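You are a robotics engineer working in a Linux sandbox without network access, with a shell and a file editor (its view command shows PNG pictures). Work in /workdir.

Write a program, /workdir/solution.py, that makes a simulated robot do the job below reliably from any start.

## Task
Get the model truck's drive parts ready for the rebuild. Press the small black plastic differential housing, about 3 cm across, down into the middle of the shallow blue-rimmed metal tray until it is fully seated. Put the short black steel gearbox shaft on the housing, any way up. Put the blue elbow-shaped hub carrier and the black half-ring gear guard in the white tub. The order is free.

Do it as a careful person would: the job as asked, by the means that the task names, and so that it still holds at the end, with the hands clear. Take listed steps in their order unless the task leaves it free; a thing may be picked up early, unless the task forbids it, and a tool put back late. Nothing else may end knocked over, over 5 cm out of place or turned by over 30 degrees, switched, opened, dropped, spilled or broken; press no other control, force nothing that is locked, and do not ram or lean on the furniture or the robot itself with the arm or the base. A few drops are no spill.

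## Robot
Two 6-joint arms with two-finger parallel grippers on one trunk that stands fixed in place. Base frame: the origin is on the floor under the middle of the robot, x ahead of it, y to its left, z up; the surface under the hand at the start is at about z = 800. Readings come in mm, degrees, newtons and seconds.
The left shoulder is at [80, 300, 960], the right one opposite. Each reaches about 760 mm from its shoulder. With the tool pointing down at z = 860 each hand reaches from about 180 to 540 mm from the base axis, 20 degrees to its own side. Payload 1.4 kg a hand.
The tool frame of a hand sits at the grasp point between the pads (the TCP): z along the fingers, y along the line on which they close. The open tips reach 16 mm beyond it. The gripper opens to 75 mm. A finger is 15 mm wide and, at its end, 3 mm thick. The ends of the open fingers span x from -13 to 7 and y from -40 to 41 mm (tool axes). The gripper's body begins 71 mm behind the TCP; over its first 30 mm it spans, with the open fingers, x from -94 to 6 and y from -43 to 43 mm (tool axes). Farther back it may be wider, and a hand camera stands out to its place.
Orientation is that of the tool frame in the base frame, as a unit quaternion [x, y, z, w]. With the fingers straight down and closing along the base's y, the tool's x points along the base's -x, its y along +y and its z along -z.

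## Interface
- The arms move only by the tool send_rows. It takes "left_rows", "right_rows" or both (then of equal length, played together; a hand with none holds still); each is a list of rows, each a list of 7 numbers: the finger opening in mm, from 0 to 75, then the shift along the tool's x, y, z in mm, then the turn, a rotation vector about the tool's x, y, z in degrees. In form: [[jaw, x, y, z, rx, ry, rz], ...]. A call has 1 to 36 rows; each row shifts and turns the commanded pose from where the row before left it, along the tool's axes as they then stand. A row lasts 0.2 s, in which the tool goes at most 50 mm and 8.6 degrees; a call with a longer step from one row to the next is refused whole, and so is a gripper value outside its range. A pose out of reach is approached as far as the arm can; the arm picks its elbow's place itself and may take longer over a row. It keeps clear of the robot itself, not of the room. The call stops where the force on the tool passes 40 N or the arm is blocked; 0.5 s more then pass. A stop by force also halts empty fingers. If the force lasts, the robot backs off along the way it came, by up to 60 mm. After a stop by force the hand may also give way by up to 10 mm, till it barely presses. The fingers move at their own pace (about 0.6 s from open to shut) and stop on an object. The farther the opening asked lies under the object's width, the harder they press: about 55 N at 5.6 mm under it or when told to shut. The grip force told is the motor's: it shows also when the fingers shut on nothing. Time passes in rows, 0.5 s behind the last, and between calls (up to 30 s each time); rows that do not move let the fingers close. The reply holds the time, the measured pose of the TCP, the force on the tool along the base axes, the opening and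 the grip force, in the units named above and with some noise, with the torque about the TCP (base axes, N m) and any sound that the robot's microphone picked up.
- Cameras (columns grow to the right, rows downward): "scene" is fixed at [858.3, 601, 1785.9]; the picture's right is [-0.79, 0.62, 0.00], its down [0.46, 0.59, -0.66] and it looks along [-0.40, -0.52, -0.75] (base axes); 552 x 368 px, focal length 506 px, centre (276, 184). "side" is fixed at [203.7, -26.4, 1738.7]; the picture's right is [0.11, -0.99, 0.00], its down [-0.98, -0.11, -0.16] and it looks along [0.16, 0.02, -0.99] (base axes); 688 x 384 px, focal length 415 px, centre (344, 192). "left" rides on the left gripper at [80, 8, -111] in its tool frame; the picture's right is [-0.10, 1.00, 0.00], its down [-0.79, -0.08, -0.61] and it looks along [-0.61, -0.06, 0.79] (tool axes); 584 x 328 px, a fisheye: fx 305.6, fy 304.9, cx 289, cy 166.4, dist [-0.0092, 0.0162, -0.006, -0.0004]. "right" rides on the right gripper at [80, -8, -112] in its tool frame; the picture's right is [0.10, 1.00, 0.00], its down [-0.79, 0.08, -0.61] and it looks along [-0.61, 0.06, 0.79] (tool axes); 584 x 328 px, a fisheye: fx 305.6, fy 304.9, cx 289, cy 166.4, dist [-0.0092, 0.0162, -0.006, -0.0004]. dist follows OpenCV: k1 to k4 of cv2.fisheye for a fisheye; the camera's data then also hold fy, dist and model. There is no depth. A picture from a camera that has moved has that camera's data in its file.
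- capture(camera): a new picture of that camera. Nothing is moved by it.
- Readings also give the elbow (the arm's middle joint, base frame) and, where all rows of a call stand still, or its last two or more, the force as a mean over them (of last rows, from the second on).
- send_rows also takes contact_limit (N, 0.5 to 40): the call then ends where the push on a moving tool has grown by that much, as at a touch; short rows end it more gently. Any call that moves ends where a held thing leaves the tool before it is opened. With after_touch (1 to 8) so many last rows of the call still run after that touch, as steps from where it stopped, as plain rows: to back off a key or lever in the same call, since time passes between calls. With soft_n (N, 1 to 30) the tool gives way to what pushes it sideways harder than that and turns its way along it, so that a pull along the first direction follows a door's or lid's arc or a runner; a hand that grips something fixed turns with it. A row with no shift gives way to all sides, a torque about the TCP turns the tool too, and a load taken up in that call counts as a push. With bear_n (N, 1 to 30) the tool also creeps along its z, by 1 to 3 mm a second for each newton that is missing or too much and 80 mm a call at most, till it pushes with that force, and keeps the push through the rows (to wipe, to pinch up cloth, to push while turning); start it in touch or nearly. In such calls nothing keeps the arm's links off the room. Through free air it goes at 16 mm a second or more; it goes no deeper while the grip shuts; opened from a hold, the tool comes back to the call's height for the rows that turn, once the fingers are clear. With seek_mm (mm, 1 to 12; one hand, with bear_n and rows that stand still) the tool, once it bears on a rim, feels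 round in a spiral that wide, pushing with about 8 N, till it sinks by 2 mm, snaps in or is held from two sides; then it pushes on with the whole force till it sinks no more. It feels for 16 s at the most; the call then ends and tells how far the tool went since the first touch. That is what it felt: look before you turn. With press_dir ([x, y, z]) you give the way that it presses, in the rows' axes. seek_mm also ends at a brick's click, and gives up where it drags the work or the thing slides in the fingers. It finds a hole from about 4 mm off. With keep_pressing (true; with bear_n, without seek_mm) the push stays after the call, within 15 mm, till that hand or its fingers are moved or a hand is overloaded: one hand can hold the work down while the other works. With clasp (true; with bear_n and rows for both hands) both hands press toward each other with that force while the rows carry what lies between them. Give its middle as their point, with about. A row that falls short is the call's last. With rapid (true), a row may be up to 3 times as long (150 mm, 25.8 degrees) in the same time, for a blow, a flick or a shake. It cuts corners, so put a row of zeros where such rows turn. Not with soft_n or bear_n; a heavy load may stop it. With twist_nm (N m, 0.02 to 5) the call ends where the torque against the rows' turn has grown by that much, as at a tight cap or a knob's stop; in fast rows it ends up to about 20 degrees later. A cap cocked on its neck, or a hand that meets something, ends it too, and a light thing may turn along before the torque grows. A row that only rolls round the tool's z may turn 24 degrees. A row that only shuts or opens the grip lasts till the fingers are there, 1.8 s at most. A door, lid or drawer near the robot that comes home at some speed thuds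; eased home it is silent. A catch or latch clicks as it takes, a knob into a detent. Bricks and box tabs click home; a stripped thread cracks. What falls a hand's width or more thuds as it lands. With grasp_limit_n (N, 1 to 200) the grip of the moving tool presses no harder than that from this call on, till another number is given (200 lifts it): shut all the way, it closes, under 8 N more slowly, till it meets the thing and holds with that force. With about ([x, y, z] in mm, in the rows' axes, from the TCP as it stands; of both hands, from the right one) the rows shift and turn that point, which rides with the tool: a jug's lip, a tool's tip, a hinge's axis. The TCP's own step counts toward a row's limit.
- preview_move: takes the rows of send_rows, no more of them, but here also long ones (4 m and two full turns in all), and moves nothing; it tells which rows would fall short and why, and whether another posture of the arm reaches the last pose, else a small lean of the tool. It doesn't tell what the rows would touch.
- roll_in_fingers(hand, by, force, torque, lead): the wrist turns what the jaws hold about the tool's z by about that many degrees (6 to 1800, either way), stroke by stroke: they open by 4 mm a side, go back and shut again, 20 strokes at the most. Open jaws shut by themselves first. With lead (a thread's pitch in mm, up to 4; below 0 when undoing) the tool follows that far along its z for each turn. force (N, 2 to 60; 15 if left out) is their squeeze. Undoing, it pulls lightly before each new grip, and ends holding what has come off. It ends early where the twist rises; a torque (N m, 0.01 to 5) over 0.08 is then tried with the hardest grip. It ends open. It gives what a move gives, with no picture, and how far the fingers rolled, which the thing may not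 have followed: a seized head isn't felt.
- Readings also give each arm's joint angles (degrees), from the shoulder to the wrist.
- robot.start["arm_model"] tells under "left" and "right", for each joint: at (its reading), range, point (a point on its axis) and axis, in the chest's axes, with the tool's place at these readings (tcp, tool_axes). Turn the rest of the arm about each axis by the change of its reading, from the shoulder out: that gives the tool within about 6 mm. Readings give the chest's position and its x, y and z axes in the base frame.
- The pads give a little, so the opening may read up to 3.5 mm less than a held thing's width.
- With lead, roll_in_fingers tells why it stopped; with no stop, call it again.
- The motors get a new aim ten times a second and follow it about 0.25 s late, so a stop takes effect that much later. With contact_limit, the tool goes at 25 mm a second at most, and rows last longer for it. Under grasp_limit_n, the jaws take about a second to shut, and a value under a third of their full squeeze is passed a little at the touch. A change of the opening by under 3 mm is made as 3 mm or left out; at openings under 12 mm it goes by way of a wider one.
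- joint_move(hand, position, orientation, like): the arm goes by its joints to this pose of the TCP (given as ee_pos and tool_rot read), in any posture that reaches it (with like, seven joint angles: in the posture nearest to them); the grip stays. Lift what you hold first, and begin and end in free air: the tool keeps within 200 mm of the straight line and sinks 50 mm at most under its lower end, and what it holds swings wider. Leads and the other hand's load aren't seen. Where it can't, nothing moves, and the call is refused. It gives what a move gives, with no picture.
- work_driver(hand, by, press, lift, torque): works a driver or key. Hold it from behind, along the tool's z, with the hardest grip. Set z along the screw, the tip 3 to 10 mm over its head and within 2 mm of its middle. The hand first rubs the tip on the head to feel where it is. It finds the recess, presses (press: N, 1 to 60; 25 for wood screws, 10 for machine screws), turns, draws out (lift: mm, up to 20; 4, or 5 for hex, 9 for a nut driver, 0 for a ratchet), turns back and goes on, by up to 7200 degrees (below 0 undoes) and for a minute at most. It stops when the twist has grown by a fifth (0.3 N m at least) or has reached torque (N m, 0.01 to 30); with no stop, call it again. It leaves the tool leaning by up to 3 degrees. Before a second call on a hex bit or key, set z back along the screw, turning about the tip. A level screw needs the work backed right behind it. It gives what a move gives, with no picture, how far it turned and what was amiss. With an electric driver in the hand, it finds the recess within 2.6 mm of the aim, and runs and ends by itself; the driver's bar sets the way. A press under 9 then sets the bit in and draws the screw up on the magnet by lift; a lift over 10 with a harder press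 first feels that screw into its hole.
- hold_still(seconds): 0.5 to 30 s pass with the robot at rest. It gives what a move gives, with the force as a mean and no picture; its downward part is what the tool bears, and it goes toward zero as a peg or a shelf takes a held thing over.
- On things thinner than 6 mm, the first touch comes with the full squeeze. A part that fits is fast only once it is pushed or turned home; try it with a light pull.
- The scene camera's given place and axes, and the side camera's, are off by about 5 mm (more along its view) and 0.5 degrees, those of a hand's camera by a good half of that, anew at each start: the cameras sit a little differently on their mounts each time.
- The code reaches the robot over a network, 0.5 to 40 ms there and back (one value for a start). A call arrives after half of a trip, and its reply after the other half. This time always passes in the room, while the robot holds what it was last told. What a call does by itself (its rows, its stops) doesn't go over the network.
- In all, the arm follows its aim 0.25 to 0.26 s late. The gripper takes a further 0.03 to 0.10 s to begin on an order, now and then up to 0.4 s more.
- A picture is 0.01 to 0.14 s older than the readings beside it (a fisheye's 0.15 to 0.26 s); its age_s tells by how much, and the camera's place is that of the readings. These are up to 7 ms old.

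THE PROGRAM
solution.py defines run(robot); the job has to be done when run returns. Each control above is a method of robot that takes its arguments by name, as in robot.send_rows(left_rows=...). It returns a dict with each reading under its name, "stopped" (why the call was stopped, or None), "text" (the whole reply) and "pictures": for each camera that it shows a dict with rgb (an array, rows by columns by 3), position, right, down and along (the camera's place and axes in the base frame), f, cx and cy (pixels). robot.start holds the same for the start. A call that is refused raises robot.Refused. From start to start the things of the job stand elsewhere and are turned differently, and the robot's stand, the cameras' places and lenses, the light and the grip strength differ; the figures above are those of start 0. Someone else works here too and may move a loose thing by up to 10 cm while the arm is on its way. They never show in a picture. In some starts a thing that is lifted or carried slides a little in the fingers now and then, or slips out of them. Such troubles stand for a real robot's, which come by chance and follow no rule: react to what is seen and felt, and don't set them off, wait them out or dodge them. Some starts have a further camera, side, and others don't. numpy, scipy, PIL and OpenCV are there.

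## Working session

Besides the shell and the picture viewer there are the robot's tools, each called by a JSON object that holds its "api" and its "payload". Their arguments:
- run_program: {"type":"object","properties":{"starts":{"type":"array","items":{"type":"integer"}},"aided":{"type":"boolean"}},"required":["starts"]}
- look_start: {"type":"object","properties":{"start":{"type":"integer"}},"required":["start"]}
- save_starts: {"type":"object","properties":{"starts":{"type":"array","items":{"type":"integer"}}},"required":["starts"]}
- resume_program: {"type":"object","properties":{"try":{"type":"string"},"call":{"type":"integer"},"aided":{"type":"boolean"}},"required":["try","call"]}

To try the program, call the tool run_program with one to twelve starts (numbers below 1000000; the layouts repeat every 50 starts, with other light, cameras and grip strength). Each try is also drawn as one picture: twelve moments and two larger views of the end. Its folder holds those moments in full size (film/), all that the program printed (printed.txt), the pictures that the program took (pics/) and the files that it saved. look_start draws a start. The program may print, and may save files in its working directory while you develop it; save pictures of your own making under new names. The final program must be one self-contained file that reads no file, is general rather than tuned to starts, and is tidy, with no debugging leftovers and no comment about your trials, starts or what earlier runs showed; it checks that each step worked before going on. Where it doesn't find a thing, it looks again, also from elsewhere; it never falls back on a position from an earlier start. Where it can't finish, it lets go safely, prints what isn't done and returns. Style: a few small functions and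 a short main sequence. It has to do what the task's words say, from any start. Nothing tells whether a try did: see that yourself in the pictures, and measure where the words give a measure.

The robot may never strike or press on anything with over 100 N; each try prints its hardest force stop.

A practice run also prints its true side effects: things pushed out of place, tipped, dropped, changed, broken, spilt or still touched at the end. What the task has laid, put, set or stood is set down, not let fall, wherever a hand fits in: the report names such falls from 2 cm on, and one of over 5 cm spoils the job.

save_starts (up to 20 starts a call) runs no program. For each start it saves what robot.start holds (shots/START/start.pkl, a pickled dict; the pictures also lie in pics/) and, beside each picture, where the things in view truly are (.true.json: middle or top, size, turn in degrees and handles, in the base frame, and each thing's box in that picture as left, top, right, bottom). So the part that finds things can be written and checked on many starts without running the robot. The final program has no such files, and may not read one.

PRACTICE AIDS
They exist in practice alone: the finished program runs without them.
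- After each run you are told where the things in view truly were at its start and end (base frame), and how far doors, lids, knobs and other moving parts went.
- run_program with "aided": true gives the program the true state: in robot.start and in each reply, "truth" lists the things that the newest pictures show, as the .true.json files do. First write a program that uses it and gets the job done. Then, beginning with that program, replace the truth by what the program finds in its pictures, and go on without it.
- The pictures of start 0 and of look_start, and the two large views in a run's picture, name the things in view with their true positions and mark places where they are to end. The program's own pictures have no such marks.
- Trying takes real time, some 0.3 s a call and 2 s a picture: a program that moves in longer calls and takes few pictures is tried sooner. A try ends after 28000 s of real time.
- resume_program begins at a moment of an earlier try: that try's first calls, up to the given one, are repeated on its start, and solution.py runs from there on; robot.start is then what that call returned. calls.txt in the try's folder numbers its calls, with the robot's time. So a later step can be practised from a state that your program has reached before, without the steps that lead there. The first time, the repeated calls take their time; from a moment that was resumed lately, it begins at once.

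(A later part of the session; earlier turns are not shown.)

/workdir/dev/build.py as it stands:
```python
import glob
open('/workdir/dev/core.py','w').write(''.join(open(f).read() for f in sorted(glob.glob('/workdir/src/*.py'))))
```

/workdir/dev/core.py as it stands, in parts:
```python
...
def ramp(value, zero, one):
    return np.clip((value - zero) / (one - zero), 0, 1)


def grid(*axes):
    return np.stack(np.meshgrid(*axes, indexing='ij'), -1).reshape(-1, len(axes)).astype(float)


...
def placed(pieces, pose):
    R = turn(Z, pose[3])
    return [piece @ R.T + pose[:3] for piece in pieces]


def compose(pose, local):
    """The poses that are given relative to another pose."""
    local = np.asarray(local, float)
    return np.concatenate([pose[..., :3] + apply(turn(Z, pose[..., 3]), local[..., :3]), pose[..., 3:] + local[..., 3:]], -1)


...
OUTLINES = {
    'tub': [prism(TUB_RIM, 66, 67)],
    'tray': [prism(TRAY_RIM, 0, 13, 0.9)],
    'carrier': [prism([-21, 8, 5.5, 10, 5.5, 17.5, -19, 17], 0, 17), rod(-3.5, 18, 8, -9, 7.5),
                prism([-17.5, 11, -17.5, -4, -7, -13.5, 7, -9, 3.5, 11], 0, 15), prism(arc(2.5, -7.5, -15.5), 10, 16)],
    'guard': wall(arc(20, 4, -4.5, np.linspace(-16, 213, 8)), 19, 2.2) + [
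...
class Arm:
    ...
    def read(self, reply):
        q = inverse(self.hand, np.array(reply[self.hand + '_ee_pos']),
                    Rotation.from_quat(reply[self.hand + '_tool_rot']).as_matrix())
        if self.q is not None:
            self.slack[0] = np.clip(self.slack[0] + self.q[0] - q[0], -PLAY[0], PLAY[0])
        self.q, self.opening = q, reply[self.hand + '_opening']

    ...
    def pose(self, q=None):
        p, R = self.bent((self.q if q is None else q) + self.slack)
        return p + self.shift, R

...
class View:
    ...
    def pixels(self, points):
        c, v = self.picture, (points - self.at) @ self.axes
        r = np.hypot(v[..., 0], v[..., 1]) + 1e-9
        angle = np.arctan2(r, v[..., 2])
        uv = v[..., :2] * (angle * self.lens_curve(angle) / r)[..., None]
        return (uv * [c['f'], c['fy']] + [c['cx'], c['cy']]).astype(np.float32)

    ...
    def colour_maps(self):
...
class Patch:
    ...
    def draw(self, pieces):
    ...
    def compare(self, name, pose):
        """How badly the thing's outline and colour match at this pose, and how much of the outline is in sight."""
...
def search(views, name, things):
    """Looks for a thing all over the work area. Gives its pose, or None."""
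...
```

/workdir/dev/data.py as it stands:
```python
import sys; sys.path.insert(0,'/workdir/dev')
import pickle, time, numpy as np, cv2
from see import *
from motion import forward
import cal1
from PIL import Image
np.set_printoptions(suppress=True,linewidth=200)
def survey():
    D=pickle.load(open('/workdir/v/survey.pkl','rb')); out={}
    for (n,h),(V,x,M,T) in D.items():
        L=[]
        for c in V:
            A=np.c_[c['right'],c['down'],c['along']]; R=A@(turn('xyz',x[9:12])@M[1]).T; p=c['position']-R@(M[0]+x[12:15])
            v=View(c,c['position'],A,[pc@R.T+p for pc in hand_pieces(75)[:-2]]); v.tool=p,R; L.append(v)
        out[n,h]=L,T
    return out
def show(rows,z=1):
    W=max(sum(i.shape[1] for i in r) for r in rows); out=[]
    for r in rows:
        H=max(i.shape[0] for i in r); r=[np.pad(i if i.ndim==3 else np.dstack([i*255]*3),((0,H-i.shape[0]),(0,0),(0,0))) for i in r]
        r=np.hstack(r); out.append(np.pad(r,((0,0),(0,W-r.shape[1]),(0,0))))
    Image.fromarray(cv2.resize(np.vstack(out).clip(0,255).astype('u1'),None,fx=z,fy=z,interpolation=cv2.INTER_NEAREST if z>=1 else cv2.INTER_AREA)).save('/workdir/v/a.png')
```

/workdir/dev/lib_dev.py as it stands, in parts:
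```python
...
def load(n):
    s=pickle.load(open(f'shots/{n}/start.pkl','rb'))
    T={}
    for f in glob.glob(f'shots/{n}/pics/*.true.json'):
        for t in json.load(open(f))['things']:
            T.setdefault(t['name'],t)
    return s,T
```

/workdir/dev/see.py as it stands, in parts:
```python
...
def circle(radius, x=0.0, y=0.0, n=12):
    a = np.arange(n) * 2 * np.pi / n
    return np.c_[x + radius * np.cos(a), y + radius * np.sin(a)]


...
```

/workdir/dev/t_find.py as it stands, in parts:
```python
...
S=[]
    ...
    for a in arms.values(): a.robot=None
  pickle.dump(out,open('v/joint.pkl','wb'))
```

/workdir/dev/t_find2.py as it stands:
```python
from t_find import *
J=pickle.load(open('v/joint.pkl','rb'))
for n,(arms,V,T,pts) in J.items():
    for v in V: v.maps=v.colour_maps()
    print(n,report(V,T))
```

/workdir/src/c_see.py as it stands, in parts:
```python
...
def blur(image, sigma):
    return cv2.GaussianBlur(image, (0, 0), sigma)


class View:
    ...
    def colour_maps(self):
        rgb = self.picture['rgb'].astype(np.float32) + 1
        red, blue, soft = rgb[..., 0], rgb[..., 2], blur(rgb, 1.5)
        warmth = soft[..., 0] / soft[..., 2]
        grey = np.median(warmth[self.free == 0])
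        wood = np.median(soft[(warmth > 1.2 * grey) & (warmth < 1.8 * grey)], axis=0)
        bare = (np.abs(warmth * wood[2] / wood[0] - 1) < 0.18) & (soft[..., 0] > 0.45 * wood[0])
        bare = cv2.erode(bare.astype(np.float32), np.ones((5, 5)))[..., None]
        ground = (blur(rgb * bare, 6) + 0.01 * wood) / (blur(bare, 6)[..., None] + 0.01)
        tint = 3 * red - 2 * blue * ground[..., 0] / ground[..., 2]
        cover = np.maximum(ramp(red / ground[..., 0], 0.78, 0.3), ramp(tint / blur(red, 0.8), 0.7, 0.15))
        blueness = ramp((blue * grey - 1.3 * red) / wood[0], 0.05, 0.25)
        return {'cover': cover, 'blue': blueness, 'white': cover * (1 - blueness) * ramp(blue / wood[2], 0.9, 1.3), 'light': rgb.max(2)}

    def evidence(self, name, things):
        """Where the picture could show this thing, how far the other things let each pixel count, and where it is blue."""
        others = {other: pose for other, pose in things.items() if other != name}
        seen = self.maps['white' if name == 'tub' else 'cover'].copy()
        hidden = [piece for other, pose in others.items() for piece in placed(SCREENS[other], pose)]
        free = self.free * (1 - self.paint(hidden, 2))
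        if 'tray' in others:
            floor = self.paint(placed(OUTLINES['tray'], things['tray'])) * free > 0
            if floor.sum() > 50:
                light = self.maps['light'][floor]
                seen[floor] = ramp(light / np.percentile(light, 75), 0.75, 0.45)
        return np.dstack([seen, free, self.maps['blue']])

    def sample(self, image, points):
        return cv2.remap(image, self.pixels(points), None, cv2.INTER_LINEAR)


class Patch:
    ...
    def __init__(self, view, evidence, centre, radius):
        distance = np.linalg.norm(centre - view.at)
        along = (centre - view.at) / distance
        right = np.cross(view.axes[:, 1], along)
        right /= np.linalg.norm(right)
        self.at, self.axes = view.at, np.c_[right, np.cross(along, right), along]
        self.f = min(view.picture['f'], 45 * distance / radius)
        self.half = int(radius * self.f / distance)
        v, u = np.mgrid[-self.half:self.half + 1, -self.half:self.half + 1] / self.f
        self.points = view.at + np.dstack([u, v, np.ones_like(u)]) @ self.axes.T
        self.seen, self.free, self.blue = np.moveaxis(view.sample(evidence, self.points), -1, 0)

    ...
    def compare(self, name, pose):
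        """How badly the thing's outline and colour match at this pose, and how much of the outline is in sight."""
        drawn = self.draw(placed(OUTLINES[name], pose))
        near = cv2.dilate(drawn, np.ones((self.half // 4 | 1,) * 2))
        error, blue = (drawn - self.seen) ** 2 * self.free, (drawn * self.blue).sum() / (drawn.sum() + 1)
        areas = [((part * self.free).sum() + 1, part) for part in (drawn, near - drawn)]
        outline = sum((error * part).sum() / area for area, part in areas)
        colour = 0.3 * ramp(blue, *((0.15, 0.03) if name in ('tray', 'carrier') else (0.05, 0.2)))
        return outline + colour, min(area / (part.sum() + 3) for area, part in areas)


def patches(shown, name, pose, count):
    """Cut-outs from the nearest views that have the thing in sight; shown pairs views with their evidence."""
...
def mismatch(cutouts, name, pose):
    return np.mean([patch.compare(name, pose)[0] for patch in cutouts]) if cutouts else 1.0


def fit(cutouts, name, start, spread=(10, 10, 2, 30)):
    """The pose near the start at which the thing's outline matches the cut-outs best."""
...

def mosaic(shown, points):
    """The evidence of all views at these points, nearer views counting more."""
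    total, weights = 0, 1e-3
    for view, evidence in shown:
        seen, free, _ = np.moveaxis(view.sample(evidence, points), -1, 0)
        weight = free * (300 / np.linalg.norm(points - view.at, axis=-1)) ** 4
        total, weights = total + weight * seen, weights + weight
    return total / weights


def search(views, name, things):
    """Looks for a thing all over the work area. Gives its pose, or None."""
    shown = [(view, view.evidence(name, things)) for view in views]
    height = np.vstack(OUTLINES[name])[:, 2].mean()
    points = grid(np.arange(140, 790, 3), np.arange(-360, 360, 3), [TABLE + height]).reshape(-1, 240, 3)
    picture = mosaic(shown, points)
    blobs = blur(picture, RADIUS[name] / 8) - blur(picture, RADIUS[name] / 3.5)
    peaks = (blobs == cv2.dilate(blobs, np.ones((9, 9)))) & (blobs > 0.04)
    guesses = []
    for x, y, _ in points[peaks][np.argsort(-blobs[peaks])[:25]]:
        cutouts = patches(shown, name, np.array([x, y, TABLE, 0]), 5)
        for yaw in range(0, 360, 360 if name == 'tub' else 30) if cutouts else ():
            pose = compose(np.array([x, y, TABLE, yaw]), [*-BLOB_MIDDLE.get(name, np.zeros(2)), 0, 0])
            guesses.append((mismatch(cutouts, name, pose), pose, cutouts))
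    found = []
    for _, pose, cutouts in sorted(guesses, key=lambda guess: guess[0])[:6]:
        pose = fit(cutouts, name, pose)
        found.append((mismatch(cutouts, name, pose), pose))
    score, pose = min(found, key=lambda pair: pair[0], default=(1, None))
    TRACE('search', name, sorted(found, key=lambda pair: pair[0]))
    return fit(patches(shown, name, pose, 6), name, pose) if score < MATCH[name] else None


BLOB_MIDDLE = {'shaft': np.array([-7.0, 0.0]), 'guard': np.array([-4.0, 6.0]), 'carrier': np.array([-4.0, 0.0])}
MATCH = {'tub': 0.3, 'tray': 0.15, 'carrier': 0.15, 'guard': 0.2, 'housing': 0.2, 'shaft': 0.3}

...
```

View /workdir/v/a.png

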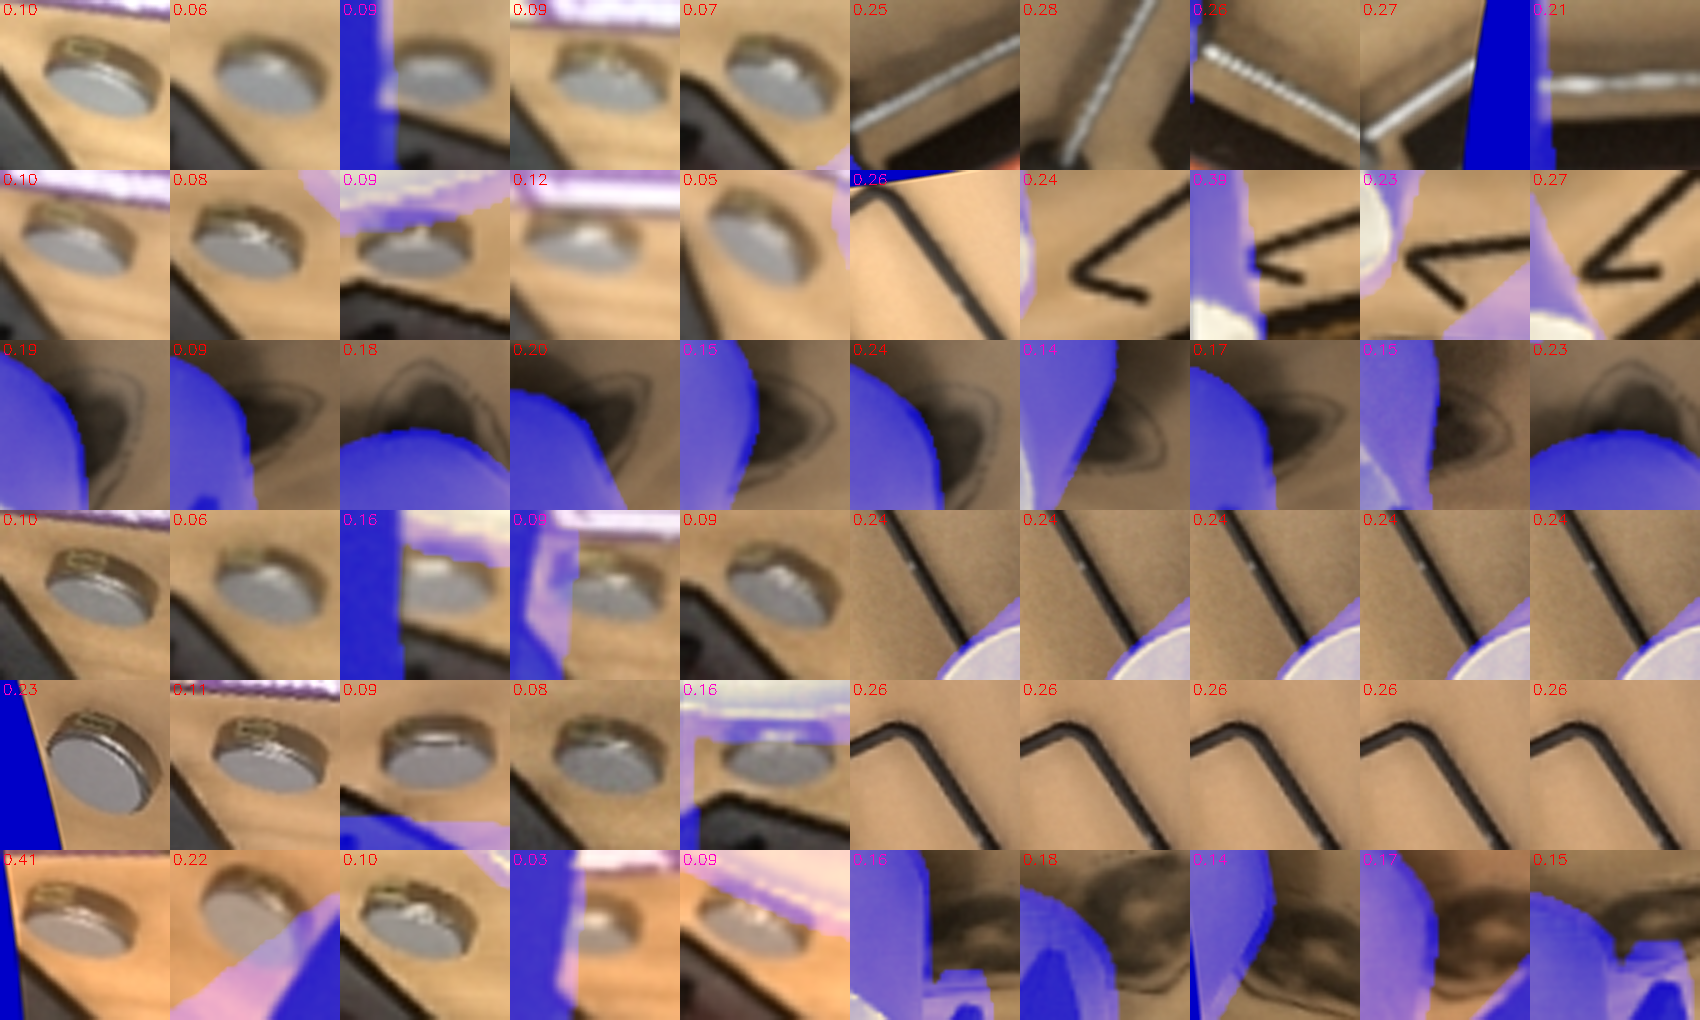

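```bash
cd /workdir; python - <<'E'
s=open('src/c_see.py').read()
a=s.index("        cover = np.maximum(ramp(red"); b=s.index("    def evidence")
s=s[:a]+'''        unlike_wood = ramp(tint / blur(red, 0.8), 0.7, 0.15)
        blueness = ramp((blue * grey - 1.3 * red) / wood[0], 0.05, 0.25)
        return {'cover': np.maximum(ramp(red / ground[..., 0], 0.78, 0.3), unlike_wood), 'blue': blueness, 'light': rgb.max(2),
                'white': unlike_wood * (1 - blueness) * ramp(blue / wood[2], 0.9, 1.3),
                'black': unlike_wood * (1 - blueness) * ramp(red / ground[..., 0], 0.65, 0.45)}

'''+s[b:]
s=s.replace("and where it is blue.","and where it has the thing's colour.").replace("free, self.maps['blue']])","free, self.maps[COLOURS[name][0]]])").replace("self.free, self.blue =","self.free, self.colour =")
s=s.replace("error, blue = (drawn - self.seen) ** 2 * self.free, (drawn * self.blue).sum() / (drawn.sum() + 1)","error = (drawn - self.seen) ** 2 * self.free")
s=s.replace("colour = 0.3 * ramp(blue, *((0.15, 0.03) if name in ('tray', 'carrier') else (0.05, 0.2)))","colour = (drawn * self.free * self.colour).sum() / areas[0][0]; COL.setdefault(name,[]).append(colour)")
s=s.replace("return outline + colour,","return outline + 0.3 * ramp(colour, COLOURS[name][1], 0),")
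s=s.replace('''        seen, free, _ = np.moveaxis(view.sample(evidence, points), -1, 0)
        weight = free * (300 / np.linalg.norm(points - view.at, axis=-1)) ** 4
        total, weights = total + weight * seen, weights + weight
    return total / weights''','''        values = np.moveaxis(view.sample(evidence, points), -1, 0)
        weight = values[1] * (300 / np.linalg.norm(points - view.at, axis=-1)) ** 4
        total, weights = total + weight * values, weights + weight
    return total / weights''')
s=s.replace('''    picture = mosaic(shown, points)
    blobs = blur(picture, RADIUS[name] / 8) - blur(picture, RADIUS[name] / 3.5)
    peaks = (blobs == cv2.dilate(blobs, np.ones((9, 9)))) & (blobs > 0.04)''','''    (seen, _, colour), size = mosaic(shown, points), RADIUS[name] / 9
    blobs = (blur(seen, size) - 1.3 * blur(seen, 2.5 * size)) * np.sqrt(blur(colour, size))
    peaks = (blobs == cv2.dilate(blobs, np.ones((9, 9)))) & (blobs > 0.003)''')
s=s.replace("[:25]]","[:8]]").replace("if cutouts else 1.0","+ 0.1 / len(cutouts) if cutouts else 1.0")
s=s.replace("MATCH = {","COL = {}\nCOLOURS = {'tub': ('white', 0.5), 'tray': ('blue', 0.1), 'carrier': ('blue', 0.3), 'guard': ('black', 0.4),\n           'housing': ('black', 0.4), 'shaft': ('black', 0.2)}\nMATCH = {")
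s=s.replace("{'tub': 0.3, 'tray': 0.15, 'carrier': 0.15, 'guard': 0.2, 'housing': 0.2, 'shaft': 0.3}","{'tub': 0.35, 'tray': 0.25, 'carrier': 0.25, 'guard': 0.3, 'housing': 0.25, 'shaft': 0.25}")
open('src/c_see.py','w').write(s)
E
cat >> dev/t_find2.py <<'E'
core.COL.clear(); C={}
for n,(arms,V,T,pts) in J.items():
    for name in OUTLINES:
        th={k:T[k] for k in T if k!=name}; P=patches([(v,v.evidence(name,th)) for v in V],name,T[name],6); pose=fit(P,name,T[name]); core.COL.clear(); mismatch(P,name,pose); C.setdefault(name,[]).extend(core.COL[name])
for k,v in C.items(): print(k,np.percentile(v,[0,5,20,50,90]).round(2))
E
python dev/t_find2.py
```

```text
0 tub 0.11/-/0.36 -1.4 -1.6 -1.1   0|tray 0.06/0.19/0.49 -1.3 -1.8 -0.8   0|carr 0.06/0.24/- -2.7 -0.8 -0.1   0|guar 0.06/0.44/0.52 -0.4 -1.2 -2.7   1|hous 0.12/0.26/- -2.1 -0.3  1.1  -2|shaf 0.12/0.39/0.39 -2.1 -0.8 -0.9  -4|
1 tub 0.06/-/0.51 -0.7  1.5 -2.3   0|tray 0.11/0.16/0.44 -2.9  0.7 -2.1   1|carr 0.07/0.23/- -2.0  0.8 -0.2   0|guar 0.08/0.38/- -2.0  1.5 -2.8   0|hous 0.22/0.35/0.56 -2.1  0.3  0.0  -1|shaf 0.15/0.36/0.44 -1.4  1.6  0.2  -4|
2 tub 0.07/-/0.65  0.1  1.0 -1.8   0|tray 0.22/0.22/0.42 -0.3 -2.3 -1.4 -180|carr 0.15/0.32/- -2.3  0.7  3.4   0|guar 0.18/-/0.58 -1.9  1.4 -2.8  -3|hous 0.09/0.20/0.58 -2.4  0.7  0.2  -1|shaf 0.19/-/0.39 -1.7 -0.2  1.3  -3|
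3 tub 0.07/-/0.54  0.2  1.5 -3.2   0|tray 0.04/0.14/- -0.5  1.3 -2.6   1|carr 0.07/0.22/- -0.9 -1.3  1.5  -1|guar 0.07/0.48/0.56 -1.0  1.6 -3.9   0|hous 0.19/0.34/- -1.7  0.3  1.0  -1|shaf 0.21/-/0.37  0.6  0.5 -1.3  -3|
4 tub 0.08/-/0.72 -1.2  2.2 -1.0   0|tray 0.03/0.13/0.40 -2.8  3.1 -1.9  -1|carr 0.07/0.24/- -2.2  3.3  3.1   0|guar 0.06/0.42/- -2.2  3.7 -0.6  -1|hous 0.11/0.25/- -2.0  2.3  1.2   0|shaf 0.12/0.42/0.36 -1.8  2.1 -2.1  -3|
5 tub 0.07/-/0.65 -1.9  1.2 -1.7   0|tray 0.07/0.17/0.41 -2.0 -0.5 -1.7   1|carr 0.06/0.25/- -1.6 -0.5  2.1   0|guar 0.07/0.41/- -2.4  0.6 -3.5   0|hous 0.12/0.28/- -2.0 -0.1  3.0   0|shaf 0.12/-/0.38 -2.1  0.9 -0.1  -3|
6 tub 0.12/-/0.67 -0.3 -0.3 -1.5   0|tray 0.15/0.15/0.44  4.3  0.7 -3.2 -173|carr 0.07/0.23/-  0.7  0.3 -0.5   0|guar 0.07/0.42/-  2.2  1.2 -4.3  -1|hous 0.18/0.30/- -0.7  0.7 -0.7  -1|shaf 0.16/0.48/0.37 -0.6 -0.2 -1.4  -4|
7 tub 0.09/-/0.69 -0.5 -0.5  0.1   0|tray 0.04/0.18/- -0.5 -1.4 -0.4   1|carr 0.06/0.23/- -0.5 -1.7  1.6   1|guar 0.09/0.46/0.54 -1.0 -0.2 -2.5   0|hous 0.16/0.31/0.67 -0.8 -0.4  1.7  -1|shaf 0.17/0.43/0.45 -0.4 -1.1 -0.1  -3|
tub [0.6  0.75 0.88 0.94 0.97]
tray [0.19 0.22 0.24 0.28 0.38]
carrier [0.43 0.51 0.6  0.65 0.73]
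guard [0.21 0.32 0.41 0.54 0.68]
housing [0.11 0.15 0.23 0.3  0.41]
shaft [0.04 0.05 0.12 0.18 0.23]
```

```bash
cd /workdir; python - <<'E'
s=open('src/c_see.py').read()
s=s.replace("; COL.setdefault(name,[]).append(colour)","").replace("COL = {}\n","")
s=s.replace("('black', 0.4),\n           'housing': ('black', 0.4), 'shaft': ('black', 0.2)}","('black', 0.22),\n           'housing': ('black', 0.15), 'shaft': ('black', 0.06)}")
a=s.index("    guesses = []\n"); b=s.index("    score, pose = min(found")
s=s[:a]+'''    found = []
    for x, y, _ in points[peaks][np.argsort(-blobs[peaks])[:5]]:
        cutouts = patches(shown, name, np.array([x, y, TABLE, 0]), 4)
        turned = grid([x], [y], [TABLE], range(0, 360, 360 if name == 'tub' else 20))
        guesses = sorted(compose(turned, [*-BLOB_MIDDLE.get(name, np.zeros(2)), 0, 0]), key=lambda pose: mismatch(cutouts, name, pose))
        if mismatch(cutouts, name, guesses[0]) < 0.8:
            poses = [fit(cutouts, name, pose) for pose in (*guesses[:3], guesses[0] + [0, 0, 0, 180])]
            found += [(mismatch(cutouts, name, pose), pose) for pose in poses]
'''+s[b:]
s=s.replace("{'tub': 0.35, 'tray': 0.25, 'carrier': 0.25, 'guard': 0.3, 'housing': 0.25, 'shaft': 0.25}","{'tub': 0.3, 'tray': 0.25, 'carrier': 0.3, 'guard': 0.35, 'housing': 0.3, 'shaft': 0.3}")
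open('src/c_see.py','w').write(s)
s=open('dev/t_find2.py').read(); open('dev/t_find2.py','w').write(s[:s.index('core.COL')])
E
time python dev/t_find2.py
```

```text
0 tub 0.14/-/- -1.5 -1.5 -1.1   0|tray 0.07/0.20/0.45 -1.3 -1.7 -0.7   0|carr 0.07/0.25/0.78 -2.5 -0.9 -0.3   0|guar 0.06/0.46/0.49 -0.6 -1.1 -2.5   0|hous 0.09/0.22/0.51 -2.1 -0.3  1.1  -2|shaf 0.11/0.32/0.33 -2.1 -0.8 -0.9  -4|
1 tub 0.06/-/0.51 -0.8  1.5 -2.2   0|tray 0.04/0.17/0.44 -3.0  0.7 -2.1   1|carr 0.06/0.22/0.86 -2.0  0.8 -0.1   0|guar 0.08/0.37/0.34 -2.0  1.5 -2.8   0|hous 0.09/0.21/0.54 -2.2  0.3  0.1  -1|shaf 0.08/0.31/0.34 -1.4  1.6  0.1  -4|
2 tub 0.07/-/0.65  0.1  0.9 -1.8   0|tray 0.05/0.23/0.44 -2.7  0.7 -1.0   0|carr 0.13/0.28/0.50 -2.4  0.7  3.4   0|guar 0.17/0.44/0.52 -1.8  1.4 -2.9  -3|hous 0.06/0.17/0.56 -2.4  0.7  0.2  -1|shaf 0.09/0.31/0.28 -1.7 -0.2  1.3  -3|
3 tub 0.08/-/0.54  0.1  1.6 -3.2   0|tray 0.04/0.15/0.35 -0.5  1.3 -2.7   1|carr 0.07/0.22/0.65 -0.9 -1.3  1.5  -1|guar 0.07/0.46/0.57 -0.9  1.6 -4.0   0|hous 0.08/0.22/0.60 -1.7  0.3  0.9   0|shaf 0.11/0.36/0.11 258.7 264.2  0.0  63|
4 tub 0.07/-/- -1.3  2.2 -0.8   0|tray 0.14/0.14/0.41 -1.1  6.2 -1.1 179|carr 0.07/0.25/0.83 -2.2  3.3  3.1   0|guar 0.06/0.45/0.40 -2.3  3.8 -0.5  -1|hous 0.10/0.22/0.48 -2.0  2.2  1.2   0|shaf 0.10/0.33/0.10 155.1 106.8 -0.0 115|
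5 tub 0.08/-/0.65 -1.9  1.2 -1.8   0|tray NONE 0.42 [  6.   8.  -6. 225.]|carr 0.07/0.25/0.50 -1.6 -0.5  2.1   0|guar 0.08/0.44/0.47 -2.3  0.6 -3.6   0|hous 0.08/0.23/0.53 -2.0 -0.1  3.1   0|shaf 0.09/0.35/0.34 -2.1  0.9 -0.1  -3|
6 tub 0.13/-/0.64 -0.4 -0.4 -1.4   0|tray 0.06/0.16/0.43 -0.3 -0.3 -2.4   0|carr 0.07/0.25/0.59  0.7  0.3 -0.5   0|guar 0.06/0.48/0.41  1.9  1.2 -4.1  -1|hous 0.09/0.21/0.65 -0.6  0.6 -0.8  -1|shaf 0.11/0.35/0.32 -0.6 -0.2 -1.3  -4|
7 tub 0.09/-/- -0.3 -0.5  0.1   0|tray 0.04/0.19/0.51 -0.4 -1.4 -0.3   1|carr 0.07/0.22/0.50 -0.5 -1.6  1.6   1|guar 0.08/0.46/0.50 -1.0 -0.2 -2.5   0|hous 0.07/0.20/0.39 -0.8 -0.4  1.8  -1|shaf 0.10/0.34/0.66 -0.5 -1.1  0.0  -3|
real	0m53.936s
user	0m52.023s
sys	0m1.437s
```

```bash
cd /workdir; cat > dev/t_dbg.py <<'E'
from t_find import *
from data import show
J=pickle.load(open('v/joint.pkl','rb')); rows=[]
for n,name in ((3,'shaft'),(4,'shaft'),(5,'tray')):
    arms,V,T,pts=J[n]
    for v in V: v.maps=v.colour_maps()
    th={k:T[k] for k in list(OUTLINES)[:list(OUTLINES).index(name)]}
    S.clear(); search(V,name,th); print([(s,(p-T[name]).round(1)) for s,p in S[0][:6]]); sc,pose=[k for k in S[0] if np.hypot(*(k[1]-T[name])[:2])>8][0]
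    shown=[(v,v.evidence(name,th)) for v in V]; P=patches(shown,name,pose,5); print(n,name,sc,pose.round(),len(P)); r1=[]
    for p in P:
        v=[v for v in V if v.at is p.at][0]
        im=cv2.remap(v.picture['rgb'],cv2.resize(v.pixels(p.points),(170,170)),None,cv2.INTER_CUBIC); cv2.putText(im,'%.2f'%p.compare(name,pose)[0],(2,14),0,.5,(255,0,0))
        r1+=[im,cv2.resize(np.dstack([p.seen,p.draw(placed(OUTLINES[name],pose)),1-p.free])*255,(170,170))]
    if r1: rows+=[r1]
show(rows)
E
python dev/t_dbg.py
```

```text
[(np.float32(0.12), array([  0.5,   0.6,  -0.8, 356.7])), (np.float32(0.12), array([  0.5,   0.6,  -0.8, 356.8])), (np.float32(0.34), array([321.1,  -8.3,   2.2, 436.3])), (np.float32(0.35), array([320.8,  -9.7,   2.9, 615.3])), (np.float32(0.36), array([  0.1,   0.4,  -1.3, 536.7])), (np.float32(0.39), array([321.2,   2.5,  -0.6, 251.5]))]
3 shaft 0.34 [ 661. -151.  802.  282.] 1
[(np.float32(0.11), array([ -1.4,   2.6,  -2.9, 356.2])), (np.float32(0.11), array([ -1.5,   2.6,  -2.8, 356.2])), (np.float32(0.11), array([ -1.5,   2.6,  -2.8, 356.2])), (np.float32(0.17), array([ 40.3, 206.4,  -0.8, 422.6])), (np.float32(0.19), array([ 40.8, 206.9,   0.4, 605.3])), (np.float32(0.19), array([ 41.5, 207.5,   0.3, 417. ]))]
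4 shaft 0.17 [510. 143. 799. 205.] 0
[(np.float32(0.42), array([  6.1,   7.5,  -6. , 224.7])), (np.float32(0.44), array([ 13.3,   6.4,  -2.2, 465.3])), (np.float32(0.45), array([  8.1,  10.7,  -5.2, 611.3])), (np.float32(0.47), array([  9.1,   6.4,  -2.3, 123.9])), (np.float32(0.56), array([  47.8, -319.6,   10.8,  483.1])), (np.float32(0.59), array([-154.3, -183.8,   -3.3,  319.8]))]
5 tray 0.42 [521. 124. 794. 107.] 5
```

```bash
cd /workdir; python - <<'E'
s=open('src/c_see.py').read()
a=s.index("    found = []\n"); b=s.index("    score, pose = min(found")
s=s[:a]+'''    found = [best_turn(patches(shown, name, np.array([x, y, TABLE, 0]), 4), name, np.array([x, y, TABLE, 0]))
             for x, y, _ in points[peaks][np.argsort(-blobs[peaks])[:5]]]
'''+s[b:]
s=s.replace("np.sqrt(blur(colour, size))","np.sqrt(blur(colour, 2.5 * size))")
s=s.replace('''def mosaic(''','''def best_turn(cutouts, name, spot):
    """The thing's best mismatch and pose on a spot, whichever way it is turned."""
    middle, score = np.r_[BLOB_MIDDLE.get(name, (0, 0)), 0, 0], lambda pose: mismatch(cutouts, name, pose)
    for tries in (1, 3):
        turned = compose(spot + grid([0], [0], [0], range(0, 360, 360 if name == 'tub' else 20)), -middle)
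        pose = min((fit(cutouts, name, guess) for guess in sorted(turned, key=score)[:tries]), key=score)
        spot = compose(pose, middle)
    TRACE('turn', name)
    return score(pose), pose


def mosaic(''').replace("    TRACE('turn', name)\n","")
s=s.replace("{'shaft': np.array([-7.0, 0.0]), 'guard': np.array([-4.0, 6.0]), 'carrier': np.array([-4.0, 0.0])}","{'shaft': (-7, 0), 'guard': (-4, 6), 'carrier': (-4, 0)}")
s=s.replace('''        return outline + 0.3 * ramp(colour, COLOURS[name][1], 0), min(area / (part.sum() + 3) for area, part in areas)''','''        in_sight = min(area / (part.sum() + 3) for area, part in areas)
        return outline + 0.3 * (ramp(colour, COLOURS[name][1], 0) + ramp(in_sight, 0.45, 0.25)), in_sight''')
open('src/c_see.py','w').write(s)
E
time python dev/t_find2.py
```

```text
0 tub 0.14/-/0.46 -1.3 -1.5 -1.2   0|tray 0.07/-/0.55 -1.2 -1.7 -0.8   0|carr 0.07/-/0.65 -2.6 -0.9 -0.2   0|guar 0.06/-/0.50 -0.5 -1.1 -2.6   0|hous 0.09/-/0.51 -2.1 -0.3  1.1  -1|shaf 0.11/-/0.45 -2.1 -0.9 -0.9  -4|
1 tub 0.06/-/0.48 -0.8  1.5 -2.1   0|tray 0.04/-/0.54 -2.9  0.6 -2.1   1|carr 0.06/-/0.75 -2.0  0.8 -0.2   0|guar 0.08/-/0.38 -1.9  1.5 -2.8   0|hous 0.09/-/0.52 -2.0  0.3 -0.0  -1|shaf 0.08/-/0.72 -1.4  1.6  0.1  -4|
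2 tub 0.10/-/0.64  0.1  1.0 -1.8   0|tray 0.07/-/0.44 -2.7  0.7 -0.9   0|carr 0.12/-/0.55 -2.3  0.7  3.4   0|guar 0.17/-/0.38 -1.9  1.4 -2.8  -3|hous 0.06/-/0.57 -2.4  0.7  0.2  -1|shaf 0.09/-/0.65 -1.7 -0.2  1.4  -3|
3 tub 0.08/-/0.55  0.0  1.5 -3.2   0|tray 0.04/-/0.48 -0.6  1.3 -2.6   1|carr 0.07/-/0.63 -0.9 -1.3  1.5  -1|guar 0.07/-/0.47 -0.9  1.5 -4.0   0|hous 0.08/-/0.60 -1.7  0.3  1.1   0|shaf 0.12/-/0.33  0.5  0.5 -1.2  -3|
4 tub 0.11/-/0.65 -1.3  2.2 -0.9   0|tray 0.04/-/0.52 -3.2  3.1 -1.6  -1|carr 0.07/-/0.81 -2.2  3.3  3.1   0|guar 0.06/-/0.38 -2.5  3.8 -0.4  -1|hous 0.09/-/0.49 -2.0  2.3  1.2   0|shaf 0.11/-/0.62 -1.8  2.1 -2.2  -3|
5 tub 0.07/-/0.64 -1.9  1.2 -1.8   0|tray 0.05/-/0.55 -2.1 -0.5 -1.6   1|carr 0.07/-/0.78 -1.6 -0.4  2.1   0|guar 0.08/-/0.46 -2.4  0.6 -3.5   0|hous 0.08/-/0.68 -2.0 -0.1  3.1   0|shaf 0.09/-/0.51 -2.1  0.8 -0.1  -3|
6 tub 0.13/-/0.65 -0.6 -0.3 -1.3   0|tray 0.06/-/0.42 -0.4 -0.4 -2.3   0|carr 0.07/-/0.59  0.7  0.4 -0.6   0|guar 0.06/-/0.49  1.9  1.1 -4.1  -1|hous 0.08/-/0.56 -0.6  0.6 -0.9  -1|shaf 0.11/-/0.62 -0.6 -0.2 -1.5  -4|
7 tub 0.14/-/0.68 -0.4 -0.5  0.1   0|tray 0.04/-/0.50 -0.5 -1.4 -0.3   1|carr 0.07/-/0.53 -0.5 -1.6  1.6   1|guar 0.08/-/0.51 -1.0 -0.2 -2.5   0|hous 0.07/-/0.39 -0.8 -0.4  1.8  -1|shaf 0.10/-/0.52 -0.5 -1.1  0.0  -3|
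real	0m54.798s
user	0m53.532s
sys	0m1.333s
```

```bash
cd /workdir
cat > dev/t_cloud.py <<'E'
from t_find import *
from data import show
from scipy.spatial import cKDTree
J=pickle.load(open('v/joint.pkl','rb')); ims=[]
for n,(arms,V,T,pts) in J.items():
    for v in V: v.maps=v.colour_maps()
    G=grid(np.arange(900,100,-2),np.arange(500,-500,-2),[800]).reshape(400,500,3)
    shown=[(v,v.evidence('tray',{})) for v in V]
    im=np.dstack([255-120*mosaic(shown,G)[0]]*3).astype('u1')
    pts=pts[(pts[:,2]>812)&(pts[:,2]<1050)&(np.abs(pts[:,0]-500)<400)&(np.abs(pts[:,1])<500)]
    ok=mosaic(shown,pts[None])[0][0]>.7
    ok&=cKDTree(pts).query(pts,3)[0][:,2]<12
    for p,k in zip(pts,ok):
        c=(0,0,255) if p[2]<830 else (0,170,0) if p[2]<860 else (255,140,0) if p[2]<900 else (255,0,0)
        cv2.circle(im,(int((500-p[1])/2),int((900-p[0])/2)),2 if k else 0,c,-1)
    ims.append(im[:,30:470]); print(n,len(pts),ok.sum())
show([ims[:4],ims[4:]])
E
python dev/t_cloud.py
```

```text
0 892 565
1 610 342
2 953 558
3 687 366
4 539 266
5 781 440
6 892 458
7 751 409
```

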